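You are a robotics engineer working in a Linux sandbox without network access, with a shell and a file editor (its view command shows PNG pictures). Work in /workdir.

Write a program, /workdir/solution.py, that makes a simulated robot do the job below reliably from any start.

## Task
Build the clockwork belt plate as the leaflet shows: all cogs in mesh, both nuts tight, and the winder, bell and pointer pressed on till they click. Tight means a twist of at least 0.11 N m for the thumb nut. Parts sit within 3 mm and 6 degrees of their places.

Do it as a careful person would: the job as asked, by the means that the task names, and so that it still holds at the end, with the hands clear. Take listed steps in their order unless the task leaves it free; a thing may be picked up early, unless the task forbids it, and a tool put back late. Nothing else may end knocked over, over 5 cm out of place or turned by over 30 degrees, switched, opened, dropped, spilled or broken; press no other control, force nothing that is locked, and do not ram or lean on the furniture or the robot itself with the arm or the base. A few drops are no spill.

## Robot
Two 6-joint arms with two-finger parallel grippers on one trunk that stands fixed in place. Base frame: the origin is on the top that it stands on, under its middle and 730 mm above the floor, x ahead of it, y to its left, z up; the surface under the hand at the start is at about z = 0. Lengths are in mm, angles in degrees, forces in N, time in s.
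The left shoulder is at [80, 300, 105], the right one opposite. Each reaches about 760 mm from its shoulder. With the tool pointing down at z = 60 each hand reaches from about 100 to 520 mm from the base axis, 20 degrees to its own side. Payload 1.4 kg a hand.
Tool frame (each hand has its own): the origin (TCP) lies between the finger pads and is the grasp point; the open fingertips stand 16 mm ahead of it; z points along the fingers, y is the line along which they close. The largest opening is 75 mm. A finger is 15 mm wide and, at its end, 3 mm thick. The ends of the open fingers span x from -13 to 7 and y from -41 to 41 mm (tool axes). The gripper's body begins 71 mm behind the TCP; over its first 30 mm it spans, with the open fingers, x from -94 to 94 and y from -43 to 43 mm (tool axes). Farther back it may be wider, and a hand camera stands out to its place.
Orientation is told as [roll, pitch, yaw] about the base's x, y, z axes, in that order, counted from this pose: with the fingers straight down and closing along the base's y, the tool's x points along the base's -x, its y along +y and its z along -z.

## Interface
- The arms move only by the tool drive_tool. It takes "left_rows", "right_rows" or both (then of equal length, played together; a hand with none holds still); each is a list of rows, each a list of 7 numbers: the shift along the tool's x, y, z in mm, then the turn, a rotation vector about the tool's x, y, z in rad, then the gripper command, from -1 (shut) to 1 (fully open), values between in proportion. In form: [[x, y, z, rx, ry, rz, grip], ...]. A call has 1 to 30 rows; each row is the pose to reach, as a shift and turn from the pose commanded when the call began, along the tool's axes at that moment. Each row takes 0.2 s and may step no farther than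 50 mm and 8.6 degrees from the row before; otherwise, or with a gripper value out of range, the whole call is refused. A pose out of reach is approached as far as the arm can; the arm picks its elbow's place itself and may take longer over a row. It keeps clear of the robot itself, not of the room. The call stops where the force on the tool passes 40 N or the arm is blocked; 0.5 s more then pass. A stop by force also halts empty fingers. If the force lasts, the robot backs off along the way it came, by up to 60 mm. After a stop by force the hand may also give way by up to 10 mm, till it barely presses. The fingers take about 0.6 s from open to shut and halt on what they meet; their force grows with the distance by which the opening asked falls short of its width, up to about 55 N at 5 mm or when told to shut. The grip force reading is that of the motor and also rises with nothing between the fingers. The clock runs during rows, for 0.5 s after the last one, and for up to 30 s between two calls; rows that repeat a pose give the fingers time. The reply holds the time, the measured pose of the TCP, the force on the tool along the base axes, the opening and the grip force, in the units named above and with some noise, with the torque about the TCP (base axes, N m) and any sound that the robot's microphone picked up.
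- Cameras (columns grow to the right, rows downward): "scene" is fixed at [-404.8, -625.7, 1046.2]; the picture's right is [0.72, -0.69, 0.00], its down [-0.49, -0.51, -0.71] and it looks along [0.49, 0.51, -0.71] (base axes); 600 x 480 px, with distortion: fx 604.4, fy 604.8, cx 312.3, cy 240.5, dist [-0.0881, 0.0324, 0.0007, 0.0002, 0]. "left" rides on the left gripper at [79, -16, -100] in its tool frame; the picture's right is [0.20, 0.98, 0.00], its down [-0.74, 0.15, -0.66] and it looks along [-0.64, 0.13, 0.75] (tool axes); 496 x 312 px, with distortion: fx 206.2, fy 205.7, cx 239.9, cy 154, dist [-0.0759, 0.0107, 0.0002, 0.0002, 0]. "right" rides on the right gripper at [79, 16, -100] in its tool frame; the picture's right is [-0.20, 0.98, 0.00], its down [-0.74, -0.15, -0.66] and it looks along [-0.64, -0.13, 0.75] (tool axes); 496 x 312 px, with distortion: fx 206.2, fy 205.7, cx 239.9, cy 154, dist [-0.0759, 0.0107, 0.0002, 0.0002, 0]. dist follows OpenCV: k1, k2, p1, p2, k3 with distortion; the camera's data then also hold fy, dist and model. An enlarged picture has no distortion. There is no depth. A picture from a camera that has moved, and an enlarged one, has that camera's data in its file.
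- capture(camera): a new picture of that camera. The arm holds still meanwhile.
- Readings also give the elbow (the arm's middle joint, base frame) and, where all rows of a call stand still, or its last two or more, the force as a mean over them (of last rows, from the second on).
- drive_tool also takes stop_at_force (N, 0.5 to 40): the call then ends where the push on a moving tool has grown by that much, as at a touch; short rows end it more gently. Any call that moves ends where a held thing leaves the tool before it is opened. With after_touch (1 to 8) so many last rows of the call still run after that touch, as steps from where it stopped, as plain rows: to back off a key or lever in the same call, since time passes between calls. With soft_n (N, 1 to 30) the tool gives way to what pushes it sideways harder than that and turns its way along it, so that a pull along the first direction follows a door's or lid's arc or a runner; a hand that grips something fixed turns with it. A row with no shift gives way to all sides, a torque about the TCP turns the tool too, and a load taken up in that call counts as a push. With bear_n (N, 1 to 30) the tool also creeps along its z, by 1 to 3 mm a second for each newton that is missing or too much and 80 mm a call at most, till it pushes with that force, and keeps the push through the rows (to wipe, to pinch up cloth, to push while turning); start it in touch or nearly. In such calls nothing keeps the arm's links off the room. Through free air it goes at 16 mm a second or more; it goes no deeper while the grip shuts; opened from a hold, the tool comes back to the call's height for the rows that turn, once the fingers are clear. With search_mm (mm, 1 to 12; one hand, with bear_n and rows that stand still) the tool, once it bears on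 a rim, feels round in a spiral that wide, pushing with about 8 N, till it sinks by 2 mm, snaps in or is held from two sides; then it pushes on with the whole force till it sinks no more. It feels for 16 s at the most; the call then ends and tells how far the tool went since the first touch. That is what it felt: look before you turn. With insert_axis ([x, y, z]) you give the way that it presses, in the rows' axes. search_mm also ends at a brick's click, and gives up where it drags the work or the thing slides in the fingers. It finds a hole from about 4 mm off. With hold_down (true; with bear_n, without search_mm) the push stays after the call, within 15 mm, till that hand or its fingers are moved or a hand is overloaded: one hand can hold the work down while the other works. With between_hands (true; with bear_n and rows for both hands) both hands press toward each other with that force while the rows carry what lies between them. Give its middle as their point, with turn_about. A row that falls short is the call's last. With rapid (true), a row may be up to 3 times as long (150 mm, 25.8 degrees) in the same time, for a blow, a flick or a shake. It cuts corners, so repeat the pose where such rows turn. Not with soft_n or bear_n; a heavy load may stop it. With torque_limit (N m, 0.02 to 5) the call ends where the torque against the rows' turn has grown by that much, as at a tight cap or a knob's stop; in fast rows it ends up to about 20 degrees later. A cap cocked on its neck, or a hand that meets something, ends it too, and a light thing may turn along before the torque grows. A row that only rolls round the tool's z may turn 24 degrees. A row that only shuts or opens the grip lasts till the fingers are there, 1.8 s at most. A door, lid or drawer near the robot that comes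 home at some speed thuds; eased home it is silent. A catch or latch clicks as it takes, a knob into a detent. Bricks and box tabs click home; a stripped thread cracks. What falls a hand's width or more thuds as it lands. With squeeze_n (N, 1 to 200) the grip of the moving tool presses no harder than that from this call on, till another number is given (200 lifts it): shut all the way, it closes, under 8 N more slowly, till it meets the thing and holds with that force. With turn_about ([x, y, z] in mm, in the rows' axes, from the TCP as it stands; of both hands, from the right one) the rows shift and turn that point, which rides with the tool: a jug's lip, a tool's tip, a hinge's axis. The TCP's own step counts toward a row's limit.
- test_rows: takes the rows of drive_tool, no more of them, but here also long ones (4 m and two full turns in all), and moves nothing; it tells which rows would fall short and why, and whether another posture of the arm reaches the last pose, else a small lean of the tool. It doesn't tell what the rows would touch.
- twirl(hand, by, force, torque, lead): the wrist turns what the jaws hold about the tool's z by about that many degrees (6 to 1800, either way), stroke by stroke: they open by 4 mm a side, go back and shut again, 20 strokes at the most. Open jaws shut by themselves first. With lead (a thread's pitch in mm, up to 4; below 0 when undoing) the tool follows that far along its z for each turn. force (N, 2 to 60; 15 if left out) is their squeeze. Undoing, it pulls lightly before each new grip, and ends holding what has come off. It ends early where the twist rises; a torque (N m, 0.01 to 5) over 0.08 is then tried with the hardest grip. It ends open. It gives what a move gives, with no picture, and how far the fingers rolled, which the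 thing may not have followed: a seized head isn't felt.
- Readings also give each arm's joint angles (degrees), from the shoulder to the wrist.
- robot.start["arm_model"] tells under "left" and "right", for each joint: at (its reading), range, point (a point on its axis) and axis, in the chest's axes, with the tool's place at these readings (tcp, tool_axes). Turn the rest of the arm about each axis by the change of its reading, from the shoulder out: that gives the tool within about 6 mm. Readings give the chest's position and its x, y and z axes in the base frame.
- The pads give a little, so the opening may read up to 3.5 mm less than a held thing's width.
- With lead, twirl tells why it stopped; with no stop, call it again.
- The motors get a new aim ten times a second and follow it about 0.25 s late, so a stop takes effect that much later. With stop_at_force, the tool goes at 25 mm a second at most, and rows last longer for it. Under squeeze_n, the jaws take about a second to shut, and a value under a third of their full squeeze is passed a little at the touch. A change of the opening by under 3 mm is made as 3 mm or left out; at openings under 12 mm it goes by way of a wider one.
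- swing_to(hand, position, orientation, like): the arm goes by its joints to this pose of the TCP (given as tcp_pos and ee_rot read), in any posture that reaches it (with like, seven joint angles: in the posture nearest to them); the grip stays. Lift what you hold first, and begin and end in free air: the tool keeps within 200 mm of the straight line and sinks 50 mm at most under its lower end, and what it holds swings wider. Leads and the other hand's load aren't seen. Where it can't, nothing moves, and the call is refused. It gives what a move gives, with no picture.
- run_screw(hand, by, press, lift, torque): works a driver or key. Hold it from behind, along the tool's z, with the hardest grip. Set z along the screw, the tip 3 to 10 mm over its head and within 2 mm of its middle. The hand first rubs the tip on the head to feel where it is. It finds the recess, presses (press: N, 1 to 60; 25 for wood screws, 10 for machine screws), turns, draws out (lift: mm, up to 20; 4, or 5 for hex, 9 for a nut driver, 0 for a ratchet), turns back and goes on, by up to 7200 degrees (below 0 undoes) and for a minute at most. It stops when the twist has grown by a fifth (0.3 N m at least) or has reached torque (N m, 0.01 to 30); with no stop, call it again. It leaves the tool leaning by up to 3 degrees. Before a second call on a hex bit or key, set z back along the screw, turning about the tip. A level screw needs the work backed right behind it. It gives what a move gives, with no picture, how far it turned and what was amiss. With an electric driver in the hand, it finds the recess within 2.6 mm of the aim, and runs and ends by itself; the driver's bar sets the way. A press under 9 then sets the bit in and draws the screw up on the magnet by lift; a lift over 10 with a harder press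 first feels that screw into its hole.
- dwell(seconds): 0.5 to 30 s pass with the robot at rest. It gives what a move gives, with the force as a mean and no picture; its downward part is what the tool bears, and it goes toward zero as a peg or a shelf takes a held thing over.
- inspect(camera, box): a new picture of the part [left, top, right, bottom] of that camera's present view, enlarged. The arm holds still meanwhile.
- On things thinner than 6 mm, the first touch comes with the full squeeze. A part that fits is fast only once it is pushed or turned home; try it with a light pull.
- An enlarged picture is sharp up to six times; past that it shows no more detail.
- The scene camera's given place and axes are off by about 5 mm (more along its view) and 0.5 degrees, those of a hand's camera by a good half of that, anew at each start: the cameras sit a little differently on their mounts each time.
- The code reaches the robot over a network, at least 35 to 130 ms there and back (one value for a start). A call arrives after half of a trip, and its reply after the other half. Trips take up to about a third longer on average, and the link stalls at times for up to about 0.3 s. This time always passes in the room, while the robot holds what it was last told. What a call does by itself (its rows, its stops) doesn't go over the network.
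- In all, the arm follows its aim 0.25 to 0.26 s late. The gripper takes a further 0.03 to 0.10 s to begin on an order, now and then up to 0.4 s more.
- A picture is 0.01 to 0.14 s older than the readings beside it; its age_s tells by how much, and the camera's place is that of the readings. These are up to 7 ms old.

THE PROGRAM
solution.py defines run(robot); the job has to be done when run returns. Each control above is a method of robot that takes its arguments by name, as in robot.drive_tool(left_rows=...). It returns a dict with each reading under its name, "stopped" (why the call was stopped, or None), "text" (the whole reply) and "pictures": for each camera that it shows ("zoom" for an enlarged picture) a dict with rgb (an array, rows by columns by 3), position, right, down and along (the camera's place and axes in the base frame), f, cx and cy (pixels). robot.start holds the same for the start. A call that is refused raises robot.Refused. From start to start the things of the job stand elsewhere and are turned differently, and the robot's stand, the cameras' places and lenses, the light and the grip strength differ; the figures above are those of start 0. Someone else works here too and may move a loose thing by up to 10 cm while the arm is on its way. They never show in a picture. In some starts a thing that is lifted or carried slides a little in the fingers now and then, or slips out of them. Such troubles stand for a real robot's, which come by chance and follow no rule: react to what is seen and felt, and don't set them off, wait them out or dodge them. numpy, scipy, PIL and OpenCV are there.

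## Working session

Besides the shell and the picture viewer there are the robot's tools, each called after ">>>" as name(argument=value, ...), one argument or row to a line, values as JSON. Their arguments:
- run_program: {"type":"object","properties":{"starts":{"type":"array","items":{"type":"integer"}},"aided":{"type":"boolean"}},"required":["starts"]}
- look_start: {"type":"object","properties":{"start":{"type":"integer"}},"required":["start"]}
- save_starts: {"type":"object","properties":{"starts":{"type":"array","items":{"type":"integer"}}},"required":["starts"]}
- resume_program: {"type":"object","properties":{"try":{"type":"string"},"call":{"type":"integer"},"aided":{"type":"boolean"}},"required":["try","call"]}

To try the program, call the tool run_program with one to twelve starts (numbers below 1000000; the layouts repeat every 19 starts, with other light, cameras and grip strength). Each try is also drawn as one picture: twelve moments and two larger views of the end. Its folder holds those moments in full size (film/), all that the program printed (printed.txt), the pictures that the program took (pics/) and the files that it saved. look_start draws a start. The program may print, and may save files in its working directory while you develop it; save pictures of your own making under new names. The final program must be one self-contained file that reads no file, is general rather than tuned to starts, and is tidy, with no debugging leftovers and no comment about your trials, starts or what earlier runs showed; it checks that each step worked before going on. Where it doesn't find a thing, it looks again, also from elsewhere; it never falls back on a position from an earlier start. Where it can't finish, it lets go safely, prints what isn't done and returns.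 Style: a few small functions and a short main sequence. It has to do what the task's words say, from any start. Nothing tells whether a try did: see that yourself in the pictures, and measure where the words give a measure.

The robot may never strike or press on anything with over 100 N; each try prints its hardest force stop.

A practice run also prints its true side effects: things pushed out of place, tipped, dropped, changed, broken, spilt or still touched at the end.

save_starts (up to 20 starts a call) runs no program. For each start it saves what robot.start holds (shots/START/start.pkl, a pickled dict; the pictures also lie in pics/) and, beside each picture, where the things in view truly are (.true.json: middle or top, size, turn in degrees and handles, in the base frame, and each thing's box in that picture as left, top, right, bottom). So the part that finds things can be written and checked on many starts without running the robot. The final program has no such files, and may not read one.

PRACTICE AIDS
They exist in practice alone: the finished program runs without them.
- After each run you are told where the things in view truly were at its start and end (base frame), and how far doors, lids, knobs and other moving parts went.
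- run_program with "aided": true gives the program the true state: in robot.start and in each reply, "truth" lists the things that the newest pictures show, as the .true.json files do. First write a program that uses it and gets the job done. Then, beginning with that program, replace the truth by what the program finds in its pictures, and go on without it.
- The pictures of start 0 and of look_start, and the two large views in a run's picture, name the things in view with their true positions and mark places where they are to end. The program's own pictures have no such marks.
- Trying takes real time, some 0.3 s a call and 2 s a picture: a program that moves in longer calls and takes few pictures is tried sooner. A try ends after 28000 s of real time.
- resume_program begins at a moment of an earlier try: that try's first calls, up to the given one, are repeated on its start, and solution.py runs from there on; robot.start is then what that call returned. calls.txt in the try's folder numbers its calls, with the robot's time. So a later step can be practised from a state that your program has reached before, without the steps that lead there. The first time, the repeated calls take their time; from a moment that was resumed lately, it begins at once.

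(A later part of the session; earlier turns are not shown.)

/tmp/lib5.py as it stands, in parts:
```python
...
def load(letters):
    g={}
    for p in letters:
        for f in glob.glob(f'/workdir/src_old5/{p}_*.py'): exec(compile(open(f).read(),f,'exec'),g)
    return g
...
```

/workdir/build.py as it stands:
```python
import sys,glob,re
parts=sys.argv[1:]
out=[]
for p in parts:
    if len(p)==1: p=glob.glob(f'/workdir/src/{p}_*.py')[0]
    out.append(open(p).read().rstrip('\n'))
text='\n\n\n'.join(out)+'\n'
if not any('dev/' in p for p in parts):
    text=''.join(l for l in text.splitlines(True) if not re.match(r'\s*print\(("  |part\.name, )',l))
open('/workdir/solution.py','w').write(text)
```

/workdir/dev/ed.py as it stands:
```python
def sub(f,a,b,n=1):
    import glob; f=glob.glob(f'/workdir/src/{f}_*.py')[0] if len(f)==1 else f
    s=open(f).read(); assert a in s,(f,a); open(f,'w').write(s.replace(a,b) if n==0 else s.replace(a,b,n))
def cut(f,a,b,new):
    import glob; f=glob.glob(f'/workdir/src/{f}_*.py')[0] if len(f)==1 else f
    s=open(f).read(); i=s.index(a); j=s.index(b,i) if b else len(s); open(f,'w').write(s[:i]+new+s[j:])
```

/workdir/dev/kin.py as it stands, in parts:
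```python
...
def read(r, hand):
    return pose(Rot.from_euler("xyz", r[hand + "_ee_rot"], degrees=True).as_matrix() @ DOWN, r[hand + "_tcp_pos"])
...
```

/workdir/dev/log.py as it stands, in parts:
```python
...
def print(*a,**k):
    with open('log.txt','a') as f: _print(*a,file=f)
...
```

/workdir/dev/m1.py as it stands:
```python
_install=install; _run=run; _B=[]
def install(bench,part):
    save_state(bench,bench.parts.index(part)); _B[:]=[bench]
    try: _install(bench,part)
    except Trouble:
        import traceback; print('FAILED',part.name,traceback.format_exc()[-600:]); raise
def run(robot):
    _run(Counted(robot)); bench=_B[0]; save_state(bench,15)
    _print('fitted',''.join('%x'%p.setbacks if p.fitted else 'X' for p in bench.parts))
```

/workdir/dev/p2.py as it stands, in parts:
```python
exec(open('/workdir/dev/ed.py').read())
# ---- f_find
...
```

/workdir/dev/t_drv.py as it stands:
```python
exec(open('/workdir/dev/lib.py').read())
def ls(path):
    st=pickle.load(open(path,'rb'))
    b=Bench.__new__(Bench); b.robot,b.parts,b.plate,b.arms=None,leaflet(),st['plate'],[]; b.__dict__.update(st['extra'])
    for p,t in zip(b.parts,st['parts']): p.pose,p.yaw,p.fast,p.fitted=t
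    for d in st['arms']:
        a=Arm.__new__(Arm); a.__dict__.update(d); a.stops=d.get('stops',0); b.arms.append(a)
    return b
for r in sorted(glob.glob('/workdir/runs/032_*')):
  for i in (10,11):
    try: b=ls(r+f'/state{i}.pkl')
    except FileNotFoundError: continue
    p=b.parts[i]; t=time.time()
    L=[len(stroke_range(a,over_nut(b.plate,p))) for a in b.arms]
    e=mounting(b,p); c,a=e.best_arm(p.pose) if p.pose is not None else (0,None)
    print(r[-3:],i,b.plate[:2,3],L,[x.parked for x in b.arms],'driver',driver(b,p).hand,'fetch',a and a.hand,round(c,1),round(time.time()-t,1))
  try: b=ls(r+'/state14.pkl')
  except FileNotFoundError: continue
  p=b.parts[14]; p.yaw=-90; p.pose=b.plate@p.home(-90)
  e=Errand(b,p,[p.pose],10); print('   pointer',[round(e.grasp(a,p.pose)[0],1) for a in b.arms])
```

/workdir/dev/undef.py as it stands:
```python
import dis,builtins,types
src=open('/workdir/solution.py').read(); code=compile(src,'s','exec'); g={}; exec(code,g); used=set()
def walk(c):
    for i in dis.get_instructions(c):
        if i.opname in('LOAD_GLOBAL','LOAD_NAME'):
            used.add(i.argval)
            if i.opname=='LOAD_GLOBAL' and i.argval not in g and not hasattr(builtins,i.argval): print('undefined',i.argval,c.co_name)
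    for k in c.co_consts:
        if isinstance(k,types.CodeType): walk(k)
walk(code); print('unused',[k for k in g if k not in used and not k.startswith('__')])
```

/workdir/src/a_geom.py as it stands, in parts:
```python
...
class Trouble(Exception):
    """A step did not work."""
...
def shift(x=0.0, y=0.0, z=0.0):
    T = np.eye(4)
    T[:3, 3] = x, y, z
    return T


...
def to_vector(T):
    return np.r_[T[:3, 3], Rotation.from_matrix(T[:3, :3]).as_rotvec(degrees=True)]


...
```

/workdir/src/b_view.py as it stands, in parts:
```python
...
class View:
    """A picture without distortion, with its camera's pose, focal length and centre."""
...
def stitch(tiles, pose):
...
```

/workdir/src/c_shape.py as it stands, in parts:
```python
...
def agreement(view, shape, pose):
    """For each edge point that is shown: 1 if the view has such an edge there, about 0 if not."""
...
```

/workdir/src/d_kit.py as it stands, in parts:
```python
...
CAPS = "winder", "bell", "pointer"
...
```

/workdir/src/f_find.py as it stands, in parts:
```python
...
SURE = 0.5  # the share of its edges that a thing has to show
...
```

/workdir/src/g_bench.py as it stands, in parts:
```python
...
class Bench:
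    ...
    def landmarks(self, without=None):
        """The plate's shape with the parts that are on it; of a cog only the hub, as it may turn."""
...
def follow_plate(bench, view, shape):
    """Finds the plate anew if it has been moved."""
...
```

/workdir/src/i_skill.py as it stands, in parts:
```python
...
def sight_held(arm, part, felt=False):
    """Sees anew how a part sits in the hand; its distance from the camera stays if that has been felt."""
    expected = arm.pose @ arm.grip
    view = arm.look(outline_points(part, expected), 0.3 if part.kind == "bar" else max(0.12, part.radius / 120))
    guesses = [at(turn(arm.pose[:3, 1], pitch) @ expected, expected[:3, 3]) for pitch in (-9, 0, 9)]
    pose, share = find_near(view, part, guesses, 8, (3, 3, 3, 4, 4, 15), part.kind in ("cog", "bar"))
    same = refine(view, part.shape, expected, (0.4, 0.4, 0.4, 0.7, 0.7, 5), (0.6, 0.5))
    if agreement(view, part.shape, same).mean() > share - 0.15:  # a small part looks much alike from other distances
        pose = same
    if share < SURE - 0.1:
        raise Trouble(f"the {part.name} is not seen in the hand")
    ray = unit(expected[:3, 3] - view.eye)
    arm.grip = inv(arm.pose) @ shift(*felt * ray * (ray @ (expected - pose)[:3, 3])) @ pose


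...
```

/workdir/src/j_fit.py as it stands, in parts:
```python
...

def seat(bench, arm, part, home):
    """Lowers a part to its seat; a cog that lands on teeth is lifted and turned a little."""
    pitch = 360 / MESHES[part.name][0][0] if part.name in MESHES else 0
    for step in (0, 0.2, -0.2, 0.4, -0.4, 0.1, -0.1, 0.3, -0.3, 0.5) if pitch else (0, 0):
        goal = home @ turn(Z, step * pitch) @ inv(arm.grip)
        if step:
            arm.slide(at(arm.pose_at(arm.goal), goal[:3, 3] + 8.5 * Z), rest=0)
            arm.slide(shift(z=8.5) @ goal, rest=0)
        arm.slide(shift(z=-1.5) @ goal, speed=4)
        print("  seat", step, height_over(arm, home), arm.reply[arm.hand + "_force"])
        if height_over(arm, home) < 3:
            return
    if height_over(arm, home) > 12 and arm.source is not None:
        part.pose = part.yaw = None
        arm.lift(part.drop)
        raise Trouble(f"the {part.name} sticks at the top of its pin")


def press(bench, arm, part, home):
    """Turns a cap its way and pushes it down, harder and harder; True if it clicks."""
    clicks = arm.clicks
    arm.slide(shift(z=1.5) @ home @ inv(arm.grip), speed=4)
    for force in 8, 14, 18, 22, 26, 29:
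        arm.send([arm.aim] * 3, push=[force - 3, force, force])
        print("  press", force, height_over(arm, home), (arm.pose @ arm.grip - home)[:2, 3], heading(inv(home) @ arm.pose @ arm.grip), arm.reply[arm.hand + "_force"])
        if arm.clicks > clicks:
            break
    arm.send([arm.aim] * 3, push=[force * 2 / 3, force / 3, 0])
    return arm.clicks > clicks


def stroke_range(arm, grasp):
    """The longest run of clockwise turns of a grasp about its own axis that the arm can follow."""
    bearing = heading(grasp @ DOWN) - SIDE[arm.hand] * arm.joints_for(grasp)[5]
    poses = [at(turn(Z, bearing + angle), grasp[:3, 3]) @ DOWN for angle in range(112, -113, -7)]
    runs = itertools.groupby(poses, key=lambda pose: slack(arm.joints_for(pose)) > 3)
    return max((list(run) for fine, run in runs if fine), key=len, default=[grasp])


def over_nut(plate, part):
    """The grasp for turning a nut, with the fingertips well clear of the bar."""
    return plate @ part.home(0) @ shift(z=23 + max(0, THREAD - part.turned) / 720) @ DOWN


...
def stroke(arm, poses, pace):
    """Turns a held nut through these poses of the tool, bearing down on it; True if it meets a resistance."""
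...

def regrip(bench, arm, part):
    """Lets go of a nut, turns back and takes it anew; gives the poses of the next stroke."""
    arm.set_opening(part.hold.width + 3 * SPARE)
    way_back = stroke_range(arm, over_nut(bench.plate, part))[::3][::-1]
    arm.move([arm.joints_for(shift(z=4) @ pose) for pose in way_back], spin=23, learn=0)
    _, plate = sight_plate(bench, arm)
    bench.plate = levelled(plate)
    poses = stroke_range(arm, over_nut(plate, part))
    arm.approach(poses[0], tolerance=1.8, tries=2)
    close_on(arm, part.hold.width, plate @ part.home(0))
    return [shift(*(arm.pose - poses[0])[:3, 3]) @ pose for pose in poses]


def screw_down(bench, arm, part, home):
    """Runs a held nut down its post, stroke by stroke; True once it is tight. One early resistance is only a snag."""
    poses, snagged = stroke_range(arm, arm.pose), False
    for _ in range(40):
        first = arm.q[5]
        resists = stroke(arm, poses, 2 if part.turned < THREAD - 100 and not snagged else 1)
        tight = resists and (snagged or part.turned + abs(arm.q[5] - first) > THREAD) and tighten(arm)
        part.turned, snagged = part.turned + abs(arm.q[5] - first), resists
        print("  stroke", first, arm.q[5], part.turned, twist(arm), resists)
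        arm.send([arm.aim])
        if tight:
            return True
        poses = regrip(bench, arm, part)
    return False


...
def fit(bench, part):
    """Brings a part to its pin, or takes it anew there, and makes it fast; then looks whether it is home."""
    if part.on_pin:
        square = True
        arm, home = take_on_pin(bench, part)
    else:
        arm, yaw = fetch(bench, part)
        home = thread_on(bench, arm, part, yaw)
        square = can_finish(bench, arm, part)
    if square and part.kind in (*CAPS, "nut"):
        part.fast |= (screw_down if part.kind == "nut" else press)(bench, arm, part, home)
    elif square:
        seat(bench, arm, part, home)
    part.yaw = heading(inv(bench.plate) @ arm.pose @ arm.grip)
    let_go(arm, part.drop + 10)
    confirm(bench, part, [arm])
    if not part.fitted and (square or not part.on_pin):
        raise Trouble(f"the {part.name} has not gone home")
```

```bash
cd /workdir && cat > /tmp/e.py <<'EOF'
exec(open('/workdir/dev/ed.py').read())
sub('i','''    if agreement(view, part.shape, same).mean() > share - 0.15:  # a small part looks much alike from other distances
        pose = same
    if share < SURE - 0.1:
        raise Trouble(f"the {part.name} is not seen in the hand")
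''','''    same_share = agreement(view, part.shape, same).mean()
    if max(share, same_share) < SURE - 0.1:
        raise Trouble(f"the {part.name} is not seen in the hand")
    if same_share > share - 0.15:  # a small part looks much alike from other distances
        pose = same
''')
sub('j','def screw_down(bench, arm, part, home):','def screw_down(bench, arm, part):')
sub('j','def press(bench, arm, part, home):','def press(arm, home):')
sub('j','def seat(bench, arm, part, home):','def seat(arm, part, home):')
sub('j','''    if square and part.kind in (*CAPS, "nut"):
        part.fast |= (screw_down if part.kind == "nut" else press)(bench, arm, part, home)
    elif square:
        seat(bench, arm, part, home)
''','''    if square and part.kind == "nut":
        part.fast |= screw_down(bench, arm, part)
    elif square and part.kind in CAPS:
        part.fast |= press(arm, home)
    elif square:
        seat(arm, part, home)
''')
sub('j','''def regrip(bench, arm, part):
    """Lets go of a nut, turns back and takes it anew; gives the poses of the next stroke."""''','''def regrip(bench, arm, part, rise):
    """Lets go of a nut, turns back and takes it anew, that much higher up; gives the poses of the next stroke."""''')
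sub('j','''    poses = stroke_range(arm, over_nut(plate, part))
    arm.approach''','''    poses = stroke_range(arm, shift(z=rise) @ over_nut(plate, part))
    arm.approach''')
sub('j','poses = regrip(bench, arm, part)','poses = regrip(bench, arm, part, 1.5 * snagged)')
EOF
python3 /tmp/e.py && python3 build.py src/*.py && python3 dev/undef.py; cat dev/t_search.py; grep -n "turned\|p.pose,p.yaw" dev/log.py | head
```

```text
unused ['run']
exec(open('/workdir/dev/lib.py').read())
if __name__=='__main__':
  for run in sys.argv[1:]:
    n=int(run.split('start')[1]); v,d=loadview(f'/workdir/runs/{run}/mosaic.pkl'); tb=layout(n%19)
    b=layout(n%19); b.plate=b.board=d['plate']
    for p in b.parts: p.pose=None
    t=time.time(); cover(v,b.plate,b.landmarks().edges)
    search(b,v,b.parts,[apply(b.board,s) for s in grid(*SEARCH_AREA,90)])
    out=[]
    for p in b.parts:
        tr=[q for q in tb.parts if q.name==p.name and q.pose is not None]
        if p.pose is None: out.append(p.name+' NONE'); continue
        e=min([norm((centre(p,p.pose)-centre(q,q.pose))[:2]) for q in tr] or [999])
        if p.kind=='winder': e=min([norm((centre(p,p.pose)-apply(q.pose@inv(ON_ITS_SIDE),0*Z))[:2]) for q in tr] or [999])
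        if e>17 or tilt(p.pose)%102>5 and tilt(p.pose)<97: out.append('%s e%.0f z%.0f t%.0f'%(p.name,e,p.pose[2,3],tilt(p.pose)))
    print(run,'%.0fs'%(time.time()-t),out,flush=True)
58:    st=dict(plate=bench.plate,parts=[(p.pose,p.yaw,p.fast,p.fitted) for p in bench.parts],arms=[dict(a.__dict__) for a in bench.arms],n=r.n,i=i,start=r.start,extra={k:v for k,v in bench.__dict__.items() if k not in('robot','parts','arms','plate')})
65:    for p,t in zip(b.parts,st['parts']): p.pose,p.yaw,p.fast,p.fitted=t
```

```bash
cd /workdir && export OMP_NUM_THREADS=1 OPENBLAS_NUM_THREADS=1; (python3 dev/t_search.py 032_start100 037_start128 037_start116 037_start117 037_start130 > /tmp/s1.txt 2>&1 &) ; python3 dev/t_search.py 037_start112 037_start114 037_start115 037_start120 032_start107 > /tmp/s2.txt 2>&1; sleep 20; cat /tmp/s1.txt /tmp/s2.txt; ls runs/037_start128/pics | sed -n '1,3p;$p'; ls runs/037_start128/pics | wc -l
```

```text
032_start100 55s ['large gold cog NONE', 'copper double cog NONE', 'gold double cog NONE', 'middle silver cog NONE', 'single copper cog NONE', 'small silver cog NONE', 'butterfly winder NONE']
037_start128 39s ['butterfly winder e10 z6 t73']
037_start116 37s ['cream collar e36 z8 t1', 'large gold cog e37 z9 t0', 'copper double cog e36 z0 t0', 'gold double cog e33 z9 t1', 'middle silver cog e32 z6 t16', 'single copper cog e33 z9 t0', 'small silver cog e38 z9 t0', 'black pillar e36 z8 t1', 'black pillar e30 z8 t0', 'bridge bar e35 z19 t1', 'thumb nut e31 z9 t0', 'thumb nut e37 z9 t0', 'butterfly winder e39 z18 t103', 'silver bell e35 z9 t0', 'red pointer e37 z9 t1']
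037_start117 53s ['large gold cog e4 z8 t15', 'gold double cog e3 z6 t15']
037_start112 40s []
037_start114 37s ['butterfly winder e999 z18 t105']
037_start115 36s ['small silver cog e7 z5 t8']
037_start120 40s ['thumb nut e552 z8 t0']
032_start107 38s ['gold double cog e6 z5 t14', 'thumb nut e6 z-0 t10', 'silver bell e6 z6 t23']
000_left.json
000_left.png
000_right.json
912_zoom.png
656
```

```bash
cd /workdir && cat > dev/t_follow.py <<'EOF'
exec(open('/workdir/dev/t_drv.py').read().split('for r in')[0])
from PIL import Image
b=ls('/workdir/runs/037_start128/state11.pkl')
T=[]
for f in sorted(glob.glob('/workdir/runs/037_start128/pics/*_zoom.json')):
    j=json.load(open(f)); n=int(f.split('/')[-1][:3])
    pos=j.get('position') or j.get('pos')
    if pos is None: print(j.keys()); break
    if pos[2]>500 and 503<n<530: j['rgb']=np.array(Image.open(f[:-4]+'png').convert('RGB')); T.append(j); print(n,end=' ')
v=View(*stitch(T,b.scene)); t=time.time(); b.plate_lost=True
print(to_vector(b.plate)); follow_plate(b,v,b.landmarks()); print(to_vector(b.plate),time.time()-t)
EOF
python3 dev/t_follow.py
```

```text
Traceback (most recent call last):
  File "/workdir/dev/t_follow.py", line 10, in <module>
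    v=View(*stitch(T,b.scene)); t=time.time(); b.plate_lost=True
            ~~~~~~^^^^^^^^^^^
  File "/workdir/src/b_view.py", line 74, in stitch
    focal = max(t["f"] for t in tiles)
ValueError: max() iterable argument is empty
```

```bash
cd /workdir && python3 - <<'EOF'
import json,glob
o=[]
for f in sorted(glob.glob('/workdir/runs/037_start128/pics/*_zoom.json')):
    j=json.load(open(f)); 
    if j['position'][2]>500: o.append(int(f.split('/')[-1][:3]))
print(o[-60:], j.keys())
EOF
```

```text
[689, 690, 691, 692, 693, 694, 719, 720, 721, 722, 723, 724, 725, 726, 727, 753, 754, 755, 756, 757, 758, 759, 760, 761, 786, 787, 788, 789, 790, 791, 792, 793, 794, 819, 820, 821, 822, 823, 824, 825, 826, 827, 855, 856, 857, 858, 859, 860, 861, 862, 863, 888, 889, 890, 891, 892, 893, 894, 895, 896] dict_keys(['position', 'right', 'down', 'along', 'f', 'cx', 'cy', 'age_s'])
```

```bash
cd /workdir && sed -i 's/503<n<530/887<n<897/' dev/t_follow.py && python3 dev/t_follow.py
```

```text
888 889 890 891 892 893 894 895 896 [302.1  104.59   0.     0.     0.    -0.14]
[ 343.03  276.49    0.     -0.     -0.   -150.67] 81.98383855819702
```

```bash
cd /workdir && cp -r src src_old8 && python3 build.py src/*.py dev/log.py dev/m1.py && python3 -c "import ast;ast.parse(open('solution.py').read())"
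```

```text
(no output)
```

>>> run_program(
  starts=[121,122,123,124,125,126,127,134,135,147,148,149],
)

```text
start 121: the program ran to its end; ended at 1113 s after 761 calls; force stops 0; side effects: none; picture: runs/038_start121/film.png
truly, at the start (base frame, mm): belt plate middle [267.0, 200.0, 36.0], turned -90.0 degrees; large gold cog middle [295.0, 25.0, 18.0], turned 36.0 degrees; copper double cog middle [115.0, 56.0, 13.0], turned 87.0 degrees; middle silver cog middle [215.0, 370.0, 17.0], turned 22.0 degrees; gold double cog middle [295.0, 365.0, 22.0], turned 92.0 degrees; single copper cog middle [280.0, 543.0, 18.0], turned 23.0 degrees; small silver cog middle [316.0, -65.0, 18.0], turned 74.0 degrees; cream collar middle [390.0, 500.0, 14.0], turned -158.0 degrees; bridge bar middle [405.0, 200.0, 22.0], turned -90.0 degrees; black pillar middle [130.0, 457.0, 14.0], turned -118.0 degrees; black pillar middle [356.0, -128.0, 23.0], turned 84.0 degrees; thumb nut middle [450.0, 396.0, 16.0], turned 70.0 degrees; thumb nut middle [189.0, 26.0, 16.0], turned 70.0 degrees; butterfly winder middle [413.0, -92.0, 14.0], turned 180.0 degrees; silver bell middle [199.0, 526.0, 18.0], turned -47.0 degrees; red pointer middle [461.0, 277.0, 16.0], turned 38.0 degrees
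truly, at the end (base frame, mm): belt plate middle [265.0, 198.0, 36.0], turned -92.0 degrees; large gold cog middle [255.0, 253.0, 29.0], turned 74.0 degrees; copper double cog middle [299.0, 246.0, 33.0], turned 86.0 degrees; middle silver cog middle [298.0, 201.0, 38.0], turned -43.0 degrees; gold double cog middle [297.0, 168.0, 33.0], turned 48.0 degrees; single copper cog middle [252.0, 161.0, 29.0], turned -60.0 degrees; small silver cog middle [247.0, 121.0, 29.0], turned 33.0 degrees; cream collar middle [298.0, 201.0, 25.0], turned 141.0 degrees; bridge bar middle [299.0, 207.0, 49.0], turned -91.0 degrees; black pillar middle [300.0, 283.0, 33.0], turned 161.0 degrees; black pillar middle [296.0, 131.0, 33.0], turned 114.0 degrees; thumb nut middle [301.0, 283.0, 58.0], turned 18.0 degrees; thumb nut middle [296.0, 132.0, 58.0], turned 56.0 degrees; butterfly winder middle [255.0, 253.0, 55.0], turned 89.0 degrees; silver bell middle [252.0, 161.0, 47.0], turned -138.0 degrees; red pointer middle [247.0, 114.0, 45.0], turned -91.0 degrees
fitted 100000000000001

start 122: the program ran to its end; ended at 798 s after 689 calls; force stops 0; side effects: none; picture: runs/038_start122/film.png
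truly, at the start (base frame, mm): belt plate middle [317.0, 50.0, 36.0], turned -90.0 degrees; large gold cog middle [352.0, -169.0, 18.0], turned -63.0 degrees; copper double cog middle [241.0, -105.0, 22.0], turned 16.0 degrees; middle silver cog middle [265.0, 220.0, 17.0], turned 22.0 degrees; gold double cog middle [194.0, 260.0, 19.0], turned 86.0 degrees; single copper cog middle [404.0, 361.0, 18.0], turned 111.0 degrees; small silver cog middle [425.0, -253.0, 18.0], turned -61.0 degrees; cream collar middle [411.0, -66.0, 14.0], turned -177.0 degrees; bridge bar middle [455.0, 50.0, 22.0], turned -90.0 degrees; black pillar middle [261.0, 379.0, 23.0], turned 94.0 degrees; black pillar middle [106.0, -113.0, 14.0], turned -141.0 degrees; thumb nut middle [321.0, 281.0, 16.0], turned 164.0 degrees; thumb nut middle [494.0, -142.0, 16.0], turned -18.0 degrees; butterfly winder middle [262.0, -210.0, 14.0], turned 117.0 degrees; silver bell middle [477.0, 342.0, 18.0], turned 47.0 degrees; red pointer middle [301.0, -274.0, 16.0], turned 52.0 degrees
truly, at the end (base frame, mm): belt plate middle [316.0, 50.0, 36.0], turned -90.0 degrees; large gold cog middle [304.0, 103.0, 29.0], turned -27.0 degrees; copper double cog middle [349.0, 98.0, 33.0], turned 56.0 degrees; middle silver cog middle [349.0, 53.0, 38.0], turned 2.0 degrees; gold double cog middle [349.0, 20.0, 33.0], turned -95.0 degrees; single copper cog middle [304.0, 12.0, 29.0], turned 58.0 degrees; small silver cog middle [300.0, -28.0, 29.0], turned -37.0 degrees; bridge bar middle [455.0, 50.0, 22.0], turned -90.0 degrees; black pillar middle [349.0, 136.0, 33.0], turned 37.0 degrees; black pillar middle [106.0, -113.0, 14.0], turned -141.0 degrees; thumb nut middle [321.0, 281.0, 16.0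], turned 164.0 degrees; thumb nut middle [494.0, -142.0, 16.0], turned -18.0 degrees; butterfly winder middle [262.0, -210.0, 14.0], turned 117.0 degrees; silver bell middle [477.0, 342.0, 18.0], turned 47.0 degrees; red pointer middle [301.0, -274.0, 16.0], turned 52.0 degrees
fitted 00000000XXXXXXX

start 123: the program ran to its end; ended at 1139 s after 775 calls; force stops 0; side effects: none; picture: runs/038_start123/film.png
truly, at the start (base frame, mm): belt plate middle [317.0, 150.0, 36.0], turned -90.0 degrees; large gold cog middle [345.0, -25.0, 18.0], turned 36.0 degrees; copper double cog middle [233.0, -39.0, 22.0], turned 47.0 degrees; middle silver cog middle [256.0, 341.0, 17.0], turned -35.0 degrees; gold double cog middle [345.0, 315.0, 22.0], turned 92.0 degrees; single copper cog middle [292.0, 454.0, 18.0], turned 45.0 degrees; small silver cog middle [375.0, -157.0, 18.0], turned 167.0 degrees; cream collar middle [424.0, 297.0, 14.0], turned -90.0 degrees; bridge bar middle [455.0, 150.0, 22.0], turned -90.0 degrees; black pillar middle [512.0, 399.0, 23.0], turned 172.0 degrees; black pillar middle [434.0, 40.0, 23.0], turned 2.0 degrees; thumb nut middle [502.0, 274.0, 16.0], turned 45.0 degrees; thumb nut middle [237.0, -155.0, 16.0], turned -1.0 degrees; butterfly winder middle [474.0, -101.0, 14.0], turned -143.0 degrees; silver bell middle [365.0, 474.0, 18.0], turned 1.0 degrees; red pointer middle [495.0, 72.0, 16.0], turned 103.0 degrees
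truly, at the end (base frame, mm): belt plate middle [317.0, 148.0, 36.0], turned -91.0 degrees; large gold cog middle [306.0, 202.0, 29.0], turned 59.0 degrees; copper double cog middle [351.0, 196.0, 33.0], turned 92.0 degrees; middle silver cog middle [350.0, 151.0, 38.0], turned -50.0 degrees; gold double cog middle [349.0, 118.0, 33.0], turned 60.0 degrees; single copper cog middle [304.0, 111.0, 29.0], turned -32.0 degrees; small silver cog middle [299.0, 71.0, 29.0], turned -161.0 degrees; cream collar middle [350.0, 151.0, 25.0], turned -121.0 degrees; bridge bar middle [351.0, 157.0, 49.0], turned -91.0 degrees; black pillar middle [352.0, 233.0, 33.0], turned 143.0 degrees; black pillar middle [349.0, 81.0, 33.0], turned 1.0 degrees; thumb nut middle [352.0, 233.0, 58.0], turned -5.0 degrees; thumb nut middle [349.0, 81.0, 58.0], turned -20.0 degrees; butterfly winder middle [306.0, 202.0, 55.0], turned 88.0 degrees; silver bell middle [305.0, 111.0, 47.0], turned -60.0 degrees; red pointer middle [299.0, 64.0, 45.0], turned -92.0 degrees
fitted 000000000000000

start 124: the program ran to its end; ended at 1169 s after 800 calls; force stops 0; side effects: none; picture: runs/038_start124/film.png
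truly, at the start (base frame, mm): belt plate middle [317.0, 150.0, 36.0], turned -90.0 degrees; large gold cog middle [414.0, -159.0, 18.0], turned -6.0 degrees; copper double cog middle [193.0, -41.0, 18.0], turned 105.0 degrees; gold double cog middle [345.0, 315.0, 22.0], turned 92.0 degrees; single copper cog middle [361.0, 449.0, 18.0], turned -79.0 degrees; small silver cog middle [378.0, -76.0, 18.0], turned -41.0 degrees; cream collar middle [497.0, 157.0, 14.0], turned 102.0 degrees; bridge bar middle [455.0, 150.0, 22.0], turned -90.0 degrees; black pillar middle [422.0, 461.0, 23.0], turned -80.0 degrees; black pillar middle [323.0, -37.0, 23.0], turned 103.0 degrees; thumb nut middle [510.0, 100.0, 16.0], turned -8.0 degrees; thumb nut middle [268.0, -183.0, 16.0], turned 39.0 degrees; butterfly winder middle [501.0, 196.0, 14.0], turned 158.0 degrees; silver bell middle [498.0, 348.0, 18.0], turned -71.0 degrees; red pointer middle [433.0, 274.0, 16.0], turned -116.0 degrees; green project board middle [370.0, 150.0, 10.0], turned -90.0 degrees
truly, at the end (base frame, mm): belt plate middle [314.0, 150.0, 36.0], turned -90.0 degrees; large gold cog middle [301.0, 204.0, 29.0], turned 31.0 degrees; copper double cog middle [347.0, 199.0, 33.0], turned 177.0 degrees; middle silver cog middle [347.0, 153.0, 38.0], turned -177.0 degrees; gold double cog middle [346.0, 120.0, 33.0], turned 49.0 degrees; single copper cog middle [302.0, 113.0, 29.0], turned -147.0 degrees; small silver cog middle [297.0, 72.0, 29.0], turned -85.0 degrees; cream collar middle [346.0, 154.0, 25.0], turned 146.0 degrees; bridge bar middle [346.0, 160.0, 49.0], turned -90.0 degrees; black pillar middle [347.0, 236.0, 33.0], turned 159.0 degrees; black pillar middle [346.0,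 84.0, 33.0], turned 120.0 degrees; thumb nut middle [347.0, 236.0, 58.0], turned 78.0 degrees; thumb nut middle [346.0, 84.0, 58.0], turned 25.0 degrees; butterfly winder middle [302.0, 204.0, 55.0], turned 89.0 degrees; silver bell middle [302.0, 113.0, 47.0], turned -115.0 degrees; red pointer middle [299.0, 66.0, 45.0], turned -78.0 degrees
fitted 000000000000100

start 125: the program ran to its end; ended at 1408 s after 872 calls; force stops 0; side effects: none; picture: runs/038_start125/film.png
truly, at the start (base frame, mm): belt plate middle [317.0, 50.0, 36.0], turned -90.0 degrees; large gold cog middle [120.0, -92.0, 9.0], turned -81.0 degrees; copper double cog middle [249.0, -182.0, 22.0], turned -103.0 degrees; middle silver cog middle [265.0, 220.0, 17.0], turned 22.0 degrees; gold double cog middle [345.0, 215.0, 22.0], turned 92.0 degrees; single copper cog middle [210.0, 319.0, 18.0], turned -8.0 degrees; small silver cog middle [280.0, -287.0, 18.0], turned 49.0 degrees; cream collar middle [505.0, 94.0, 14.0], turned 37.0 degrees; bridge bar middle [455.0, 50.0, 22.0], turned -90.0 degrees; black pillar middle [328.0, 373.0, 23.0], turned 111.0 degrees; black pillar middle [516.0, -117.0, 23.0], turned 79.0 degrees; thumb nut middle [282.0, 279.0, 16.0], turned -43.0 degrees; thumb nut middle [408.0, -275.0, 16.0], turned -108.0 degrees; butterfly winder middle [485.0, -218.0, 14.0], turned -49.0 degrees; silver bell middle [432.0, 304.0, 18.0], turned -159.0 degrees; red pointer middle [416.0, -220.0, 16.0], turned 175.0 degrees
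truly, at the end (base frame, mm): belt plate middle [314.0, 44.0, 36.0], turned -90.0 degrees; large gold cog middle [301.0, 98.0, 29.0], turned -90.0 degrees; copper double cog middle [347.0, 93.0, 33.0], turned -64.0 degrees; middle silver cog middle [346.0, 48.0, 38.0], turned -11.0 degrees; gold double cog middle [346.0, 15.0, 33.0], turned 69.0 degrees; single copper cog middle [302.0, 7.0, 29.0], turned -56.0 degrees; small silver cog middle [297.0, -33.0, 29.0], turned 92.0 degrees; cream collar middle [346.0, 48.0, 25.0], turned 36.0 degrees; bridge bar middle [346.0, 54.0, 49.0], turned -90.0 degrees; black pillar middle [347.0, 130.0, 33.0], turned 49.0 degrees; black pillar middle [346.0, -22.0, 33.0], turned 95.0 degrees; thumb nut middle [347.0, 130.0, 58.0], turned -174.0 degrees; thumb nut middle [346.0, -22.0, 58.0], turned -31.0 degrees; butterfly winder middle [302.0, 98.0, 55.0], turned 90.0 degrees; silver bell middle [302.0, 7.0, 47.0], turned 153.0 degrees; red pointer middle [297.0, -40.0, 45.0], turned -91.0 degrees
fitted 003000000000000

start 126: the program ran to its end; ended at 1259 s after 806 calls; force stops 0; side effects: none; picture: runs/038_start126/film.png
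truly, at the start (base frame, mm): belt plate middle [317.0, 50.0, 36.0], turned -90.0 degrees; large gold cog middle [345.0, -125.0, 18.0], turned 36.0 degrees; copper double cog middle [324.0, -300.0, 22.0], turned -42.0 degrees; middle silver cog middle [282.0, 255.0, 17.0], turned 89.0 degrees; gold double cog middle [189.0, 238.0, 18.0], turned -12.0 degrees; single copper cog middle [381.0, 382.0, 18.0], turned 106.0 degrees; small silver cog middle [432.0, -205.0, 18.0], turned -89.0 degrees; cream collar middle [493.0, 136.0, 14.0], turned -127.0 degrees; bridge bar middle [455.0, 50.0, 22.0], turned -90.0 degrees; black pillar middle [474.0, 341.0, 23.0], turned -70.0 degrees; black pillar middle [499.0, 84.0, 23.0], turned -134.0 degrees; thumb nut middle [491.0, 177.0, 16.0], turned 12.0 degrees; thumb nut middle [192.0, -148.0, 7.0], turned 169.0 degrees; butterfly winder middle [424.0, -69.0, 14.0], turned 165.0 degrees; silver bell middle [196.0, 315.0, 15.0], turned 63.0 degrees; red pointer middle [475.0, -96.0, 16.0], turned 38.0 degrees
truly, at the end (base frame, mm): belt plate middle [315.0, 47.0, 36.0], turned -90.0 degrees; large gold cog middle [304.0, 102.0, 29.0], turned 44.0 degrees; copper double cog middle [349.0, 96.0, 33.0], turned 2.0 degrees; middle silver cog middle [348.0, 51.0, 38.0], turned 39.0 degrees; gold double cog middle [348.0, 18.0, 33.0], turned -151.0 degrees; single copper cog middle [303.0, 10.0, 29.0], turned 30.0 degrees; small silver cog middle [298.0, -30.0, 29.0], turned -51.0 degrees; cream collar middle [348.0, 51.0, 25.0], turned -125.0 degrees; bridge bar middle [348.0, 58.0, 49.0], turned -90.0 degrees; black pillar middle [349.0, 133.0, 33.0], turned -159.0 degrees; black pillar middle [348.0, -19.0, 33.0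], turned -147.0 degrees; thumb nut middle [349.0, 133.0, 58.0], turned 24.0 degrees; thumb nut middle [348.0, -19.0, 58.0], turned 73.0 degrees; butterfly winder middle [304.0, 101.0, 55.0], turned 89.0 degrees; silver bell middle [303.0, 10.0, 47.0], turned -132.0 degrees; red pointer middle [297.0, -37.0, 45.0], turned -101.0 degrees
fitted 000000000000000

start 127: the program ran to its end; ended at 1153 s after 748 calls; force stops 0; side effects: none; picture: runs/038_start127/film.png
truly, at the start (base frame, mm): belt plate middle [317.0, -150.0, 36.0], turned -90.0 degrees; large gold cog middle [399.0, -364.0, 19.0], turned -133.0 degrees; copper double cog middle [193.0, -413.0, 18.0], turned 11.0 degrees; middle silver cog middle [272.0, 40.0, 17.0], turned -5.0 degrees; gold double cog middle [122.0, -42.0, 13.0], turned -54.0 degrees; single copper cog middle [343.0, 141.0, 18.0], turned -94.0 degrees; small silver cog middle [405.0, -237.0, 18.0], turned -94.0 degrees; cream collar middle [526.0, 85.0, 14.0], turned 76.0 degrees; bridge bar middle [455.0, -150.0, 22.0], turned -90.0 degrees; black pillar middle [463.0, -264.0, 23.0], turned -114.0 degrees; black pillar middle [320.0, -424.0, 23.0], turned 18.0 degrees; thumb nut middle [386.0, 50.0, 16.0], turned 18.0 degrees; thumb nut middle [500.0, -101.0, 16.0], turned -152.0 degrees; butterfly winder middle [504.0, -314.0, 14.0], turned -118.0 degrees; silver bell middle [215.0, 109.0, 18.0], turned -54.0 degrees; red pointer middle [479.0, -437.0, 16.0], turned 155.0 degrees
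truly, at the end (base frame, mm): belt plate middle [315.0, -156.0, 36.0], turned -92.0 degrees; large gold cog middle [305.0, -101.0, 29.0], turned -77.0 degrees; copper double cog middle [350.0, -108.0, 33.0], turned 145.0 degrees; middle silver cog middle [348.0, -154.0, 38.0], turned -29.0 degrees; gold double cog middle [346.0, -187.0, 33.0], turned -85.0 degrees; single copper cog middle [301.0, -193.0, 29.0], turned -117.0 degrees; small silver cog middle [295.0, -233.0, 29.0], turned -83.0 degrees; cream collar middle [348.0, -154.0, 25.0], turned 44.0 degrees; bridge bar middle [348.0, -147.0, 49.0], turned -93.0 degrees; black pillar middle [351.0, -71.0, 33.0], turned -72.0 degrees; black pillar middle [345.0, -223.0, 33.0], turned 63.0 degrees; thumb nut middle [351.0, -71.0, 58.0], turned 23.0 degrees; thumb nut middle [345.0, -223.0, 58.0], turned 43.0 degrees; butterfly winder middle [305.0, -101.0, 55.0], turned 87.0 degrees; silver bell middle [301.0, -192.0, 47.0], turned -102.0 degrees; red pointer middle [295.0, -239.0, 45.0], turned -93.0 degrees
fitted 000000000000000

start 134: the program ran to its end; ended at 1758 s after 1198 calls; force stops 0; side effects: none; picture: runs/038_start134/film.png
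truly, at the start (base frame, mm): belt plate middle [317.0, 50.0, 36.0], turned -90.0 degrees; large gold cog middle [368.0, -271.0, 18.0], turned 162.0 degrees; copper double cog middle [401.0, -140.0, 22.0], turned 106.0 degrees; middle silver cog middle [206.0, 233.0, 17.0], turned 135.0 degrees; gold double cog middle [282.0, 268.0, 22.0], turned -75.0 degrees; single copper cog middle [373.0, 346.0, 18.0], turned -130.0 degrees; small silver cog middle [184.0, -156.0, 9.0], turned -37.0 degrees; cream collar middle [253.0, 364.0, 14.0], turned -15.0 degrees; bridge bar middle [455.0, 50.0, 22.0], turned -90.0 degrees; black pillar middle [467.0, 318.0, 23.0], turned 142.0 degrees; black pillar middle [493.0, -198.0, 23.0], turned -63.0 degrees; thumb nut middle [507.0, 250.0, 16.0], turned 25.0 degrees; thumb nut middle [285.0, -269.0, 16.0], turned 91.0 degrees; butterfly winder middle [481.0, -152.0, 14.0], turned 108.0 degrees; silver bell middle [504.0, 146.0, 18.0], turned -32.0 degrees; red pointer middle [411.0, -40.0, 16.0], turned 134.0 degrees
truly, at the end (base frame, mm): belt plate middle [325.0, 70.0, 36.0], turned -83.0 degrees; large gold cog middle [307.0, 122.0, 29.0], turned -141.0 degrees; copper double cog middle [353.0, 123.0, 33.0], turned 155.0 degrees; middle silver cog middle [358.0, 77.0, 38.0], turned 116.0 degrees; gold double cog middle [361.0, 45.0, 33.0], turned -76.0 degrees; single copper cog middle [318.0, 32.0, 29.0], turned -160.0 degrees; small silver cog middle [318.0, -9.0, 29.0], turned -15.0 degrees; cream collar middle [358.0, 77.0, 25.0], turned -49.0 degrees; bridge bar middle [357.0, 84.0, 49.0], turned -83.0 degrees; black pillar middle [348.0, 159.0, 33.0], turned 116.0 degrees; black pillar middle [366.0, 8.0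, 33.0], turned -50.0 degrees; thumb nut middle [348.0, 159.0, 58.0], turned 28.0 degrees; thumb nut middle [366.0, 8.0, 58.0], turned -4.0 degrees; butterfly winder middle [307.0, 122.0, 55.0], turned 96.0 degrees; silver bell middle [318.0, 32.0, 47.0], turned -68.0 degrees; red pointer middle [320.0, -16.0, 45.0], turned -79.0 degrees
fitted 000000000001100

start 135: the program ran to its end; ended at 1144 s after 763 calls; force stops 0; side effects: none; picture: runs/038_start135/film.png
truly, at the start (base frame, mm): belt plate middle [317.0, 250.0, 36.0], turned -90.0 degrees; large gold cog middle [372.0, 84.0, 18.0], turned -73.0 degrees; copper double cog middle [58.0, 126.0, 13.0], turned 108.0 degrees; middle silver cog middle [194.0, 439.0, 14.0], turned -70.0 degrees; gold double cog middle [345.0, 415.0, 22.0], turned 92.0 degrees; single copper cog middle [491.0, 426.0, 18.0], turned 176.0 degrees; small silver cog middle [288.0, -36.0, 18.0], turned 103.0 degrees; cream collar middle [495.0, 181.0, 14.0], turned -111.0 degrees; bridge bar middle [455.0, 250.0, 22.0], turned -90.0 degrees; black pillar middle [344.0, 566.0, 23.0], turned 27.0 degrees; black pillar middle [250.0, 84.0, 23.0], turned 98.0 degrees; thumb nut middle [438.0, 529.0, 16.0], turned 132.0 degrees; thumb nut middle [468.0, 93.0, 16.0], turned 69.0 degrees; butterfly winder middle [358.0, -73.0, 14.0], turned 32.0 degrees; silver bell middle [502.0, 284.0, 18.0], turned -108.0 degrees; red pointer middle [495.0, 48.0, 16.0], turned -78.0 degrees
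truly, at the end (base frame, mm): belt plate middle [317.0, 248.0, 36.0], turned -91.0 degrees; large gold cog middle [306.0, 303.0, 29.0], turned -44.0 degrees; copper double cog middle [352.0, 297.0, 33.0], turned 139.0 degrees; middle silver cog middle [350.0, 251.0, 38.0], turned -178.0 degrees; gold double cog middle [349.0, 218.0, 33.0], turned 46.0 degrees; single copper cog middle [305.0, 212.0, 29.0], turned 140.0 degrees; small silver cog middle [299.0, 171.0, 29.0], turned 121.0 degrees; cream collar middle [350.0, 251.0, 25.0], turned -109.0 degrees; bridge bar middle [351.0, 257.0, 49.0], turned -92.0 degrees; black pillar middle [353.0, 333.0, 33.0], turned -5.0 degrees; black pillar middle [348.0, 181.0, 33.0], turned 126.0 degrees; thumb nut middle [352.0, 334.0, 58.0], turned 49.0 degrees; thumb nut middle [348.0, 182.0, 58.0], turned 110.0 degrees; butterfly winder middle [306.0, 302.0, 55.0], turned 88.0 degrees; silver bell middle [304.0, 211.0, 47.0], turned -124.0 degrees; red pointer middle [299.0, 164.0, 45.0], turned -90.0 degrees
fitted 000000000000000

start 147: the program ran to its end; ended at 1246 s after 812 calls; force stops 0; side effects: none; picture: runs/038_start147/film.png
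truly, at the start (base frame, mm): belt plate middle [317.0, 100.0, 36.0], turned -90.0 degrees; large gold cog middle [345.0, -75.0, 18.0], turned 36.0 degrees; copper double cog middle [463.0, -92.0, 22.0], turned -79.0 degrees; middle silver cog middle [265.0, 270.0, 17.0], turned 22.0 degrees; gold double cog middle [345.0, 265.0, 22.0], turned 92.0 degrees; single copper cog middle [300.0, 394.0, 18.0], turned 15.0 degrees; small silver cog middle [267.0, -191.0, 18.0], turned -85.0 degrees; cream collar middle [525.0, 345.0, 14.0], turned 8.0 degrees; bridge bar middle [455.0, 100.0, 22.0], turned -90.0 degrees; black pillar middle [393.0, 384.0, 23.0], turned -2.0 degrees; black pillar middle [355.0, -207.0, 23.0], turned 125.0 degrees; thumb nut middle [438.0, 404.0, 16.0], turned -131.0 degrees; thumb nut middle [217.0, -188.0, 16.0], turned -146.0 degrees; butterfly winder middle [537.0, -150.0, 10.0], turned -103.0 degrees; silver bell middle [208.0, 362.0, 18.0], turned 27.0 degrees; red pointer middle [405.0, -218.0, 16.0], turned -177.0 degrees
truly, at the end (base frame, mm): belt plate middle [310.0, 98.0, 36.0], turned -89.0 degrees; large gold cog middle [297.0, 152.0, 29.0], turned 63.0 degrees; copper double cog middle [342.0, 148.0, 33.0], turned -62.0 degrees; middle silver cog middle [343.0, 103.0, 38.0], turned -9.0 degrees; gold double cog middle [344.0, 70.0, 33.0], turned 74.0 degrees; single copper cog middle [299.0, 61.0, 29.0], turned -57.0 degrees; small silver cog middle [296.0, 21.0, 29.0], turned -53.0 degrees; cream collar middle [343.0, 103.0, 25.0], turned -40.0 degrees; bridge bar middle [342.0, 110.0, 49.0], turned -89.0 degrees; black pillar middle [341.0, 185.0, 33.0], turned -62.0 degrees; black pillar middle [345.0, 34.0,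 33.0], turned 157.0 degrees; thumb nut middle [341.0, 185.0, 58.0], turned 164.0 degrees; thumb nut middle [345.0, 33.0, 58.0], turned 87.0 degrees; butterfly winder middle [297.0, 152.0, 55.0], turned 91.0 degrees; silver bell middle [299.0, 61.0, 47.0], turned -63.0 degrees; red pointer middle [296.0, 13.0, 45.0], turned -91.0 degrees
fitted 000000000000000

start 148: the program ran to its end; ended at 1261 s after 792 calls; force stops 0; side effects: none; picture: runs/038_start148/film.png
truly, at the start (base frame, mm): belt plate middle [317.0, -50.0, 36.0], turned -90.0 degrees; large gold cog middle [234.0, -367.0, 18.0], turned 128.0 degrees; copper double cog middle [396.0, -216.0, 22.0], turned 78.0 degrees; middle silver cog middle [118.0, 55.0, 8.0], turned -17.0 degrees; gold double cog middle [345.0, 115.0, 22.0], turned 92.0 degrees; single copper cog middle [242.0, 210.0, 18.0], turned 67.0 degrees; small silver cog middle [410.0, -365.0, 18.0], turned 20.0 degrees; cream collar middle [422.0, 12.0, 14.0], turned 165.0 degrees; bridge bar middle [455.0, -50.0, 22.0], turned -90.0 degrees; black pillar middle [480.0, -241.0, 23.0], turned -171.0 degrees; black pillar middle [508.0, -201.0, 23.0], turned 151.0 degrees; thumb nut middle [240.0, 275.0, 16.0], turned -135.0 degrees; thumb nut middle [313.0, -387.0, 16.0], turned -111.0 degrees; butterfly winder middle [468.0, -317.0, 14.0], turned 152.0 degrees; silver bell middle [441.0, 167.0, 18.0], turned 153.0 degrees; red pointer middle [319.0, -258.0, 16.0], turned -16.0 degrees
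truly, at the end (base frame, mm): belt plate middle [314.0, -54.0, 36.0], turned -91.0 degrees; large gold cog middle [302.0, 0.0, 29.0], turned -166.0 degrees; copper double cog middle [347.0, -6.0, 33.0], turned 91.0 degrees; middle silver cog middle [346.0, -51.0, 38.0], turned -27.0 degrees; gold double cog middle [346.0, -84.0, 33.0], turned 95.0 degrees; single copper cog middle [301.0, -92.0, 29.0], turned -6.0 degrees; small silver cog middle [296.0, -132.0, 29.0], turned 66.0 degrees; bridge bar middle [346.0, -45.0, 49.0], turned -91.0 degrees; black pillar middle [346.0, -121.0, 33.0], turned -140.0 degrees; black pillar middle [348.0, 32.0, 33.0], turned 179.0 degrees; thumb nut middle [348.0, 31.0, 58.0], turned 64.0 degrees; thumb nut middle [346.0, -121.0, 58.0], turned -101.0 degrees; butterfly winder middle [302.0, 0.0, 55.0], turned 89.0 degrees; silver bell middle [301.0, -91.0, 47.0], turned 105.0 degrees; red pointer middle [296.0, -139.0, 45.0], turned -91.0 degrees
fitted 000100000000000

start 149: the program ran to its end; ended at 1259 s after 817 calls; force stops 0; side effects: none; picture: runs/038_start149/film.png
truly, at the start (base frame, mm): belt plate middle [317.0, 50.0, 36.0], turned -90.0 degrees; large gold cog middle [482.0, -213.0, 18.0], turned 15.0 degrees; copper double cog middle [218.0, -140.0, 22.0], turned 33.0 degrees; middle silver cog middle [265.0, 220.0, 17.0], turned 22.0 degrees; gold double cog middle [345.0, 215.0, 22.0], turned 92.0 degrees; single copper cog middle [238.0, 307.0, 18.0], turned 28.0 degrees; small silver cog middle [260.0, -221.0, 18.0], turned 79.0 degrees; cream collar middle [496.0, -20.0, 14.0], turned 176.0 degrees; bridge bar middle [455.0, 50.0, 22.0], turned -90.0 degrees;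 black pillar middle [507.0, 158.0, 23.0], turned -10.0 degrees; black pillar middle [499.0, 211.0, 23.0], turned 46.0 degrees; thumb nut middle [315.0, 314.0, 16.0], turned 72.0 degrees; thumb nut middle [299.0, -125.0, 16.0], turned 71.0 degrees; butterfly winder middle [276.0, -299.0, 14.0], turned -95.0 degrees; silver bell middle [383.0, 372.0, 18.0], turned -69.0 degrees; red pointer middle [410.0, -220.0, 16.0], turned 93.0 degrees
truly, at the end (base frame, mm): belt plate middle [315.0, 44.0, 36.0], turned -91.0 degrees; large gold cog middle [303.0, 98.0, 29.0], turned 60.0 degrees; copper double cog middle [348.0, 93.0, 33.0], turned 62.0 degrees; middle silver cog middle [348.0, 47.0, 38.0], turned 10.0 degrees; gold double cog middle [347.0, 14.0, 33.0], turned 71.0 degrees; single copper cog middle [302.0, 7.0, 29.0], turned -22.0 degrees; small silver cog middle [298.0, -33.0, 29.0], turned 94.0 degrees; cream collar middle [348.0, 47.0, 25.0], turned -155.0 degrees; bridge bar middle [347.0, 54.0, 49.0], turned -91.0 degrees; black pillar middle [347.0, -22.0, 33.0], turned -40.0 degrees; black pillar middle [349.0, 130.0, 33.0], turned 26.0 degrees; thumb nut middle [349.0, 130.0, 58.0], turned 10.0 degrees; thumb nut middle [347.0, -22.0, 58.0], turned 91.0 degrees; butterfly winder middle [303.0, 98.0, 55.0], turned 90.0 degrees; silver bell middle [302.0, 7.0, 47.0], turned -113.0 degrees; red pointer middle [297.0, -40.0, 45.0], turned -91.0 degrees
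fitted 000000000000100
```

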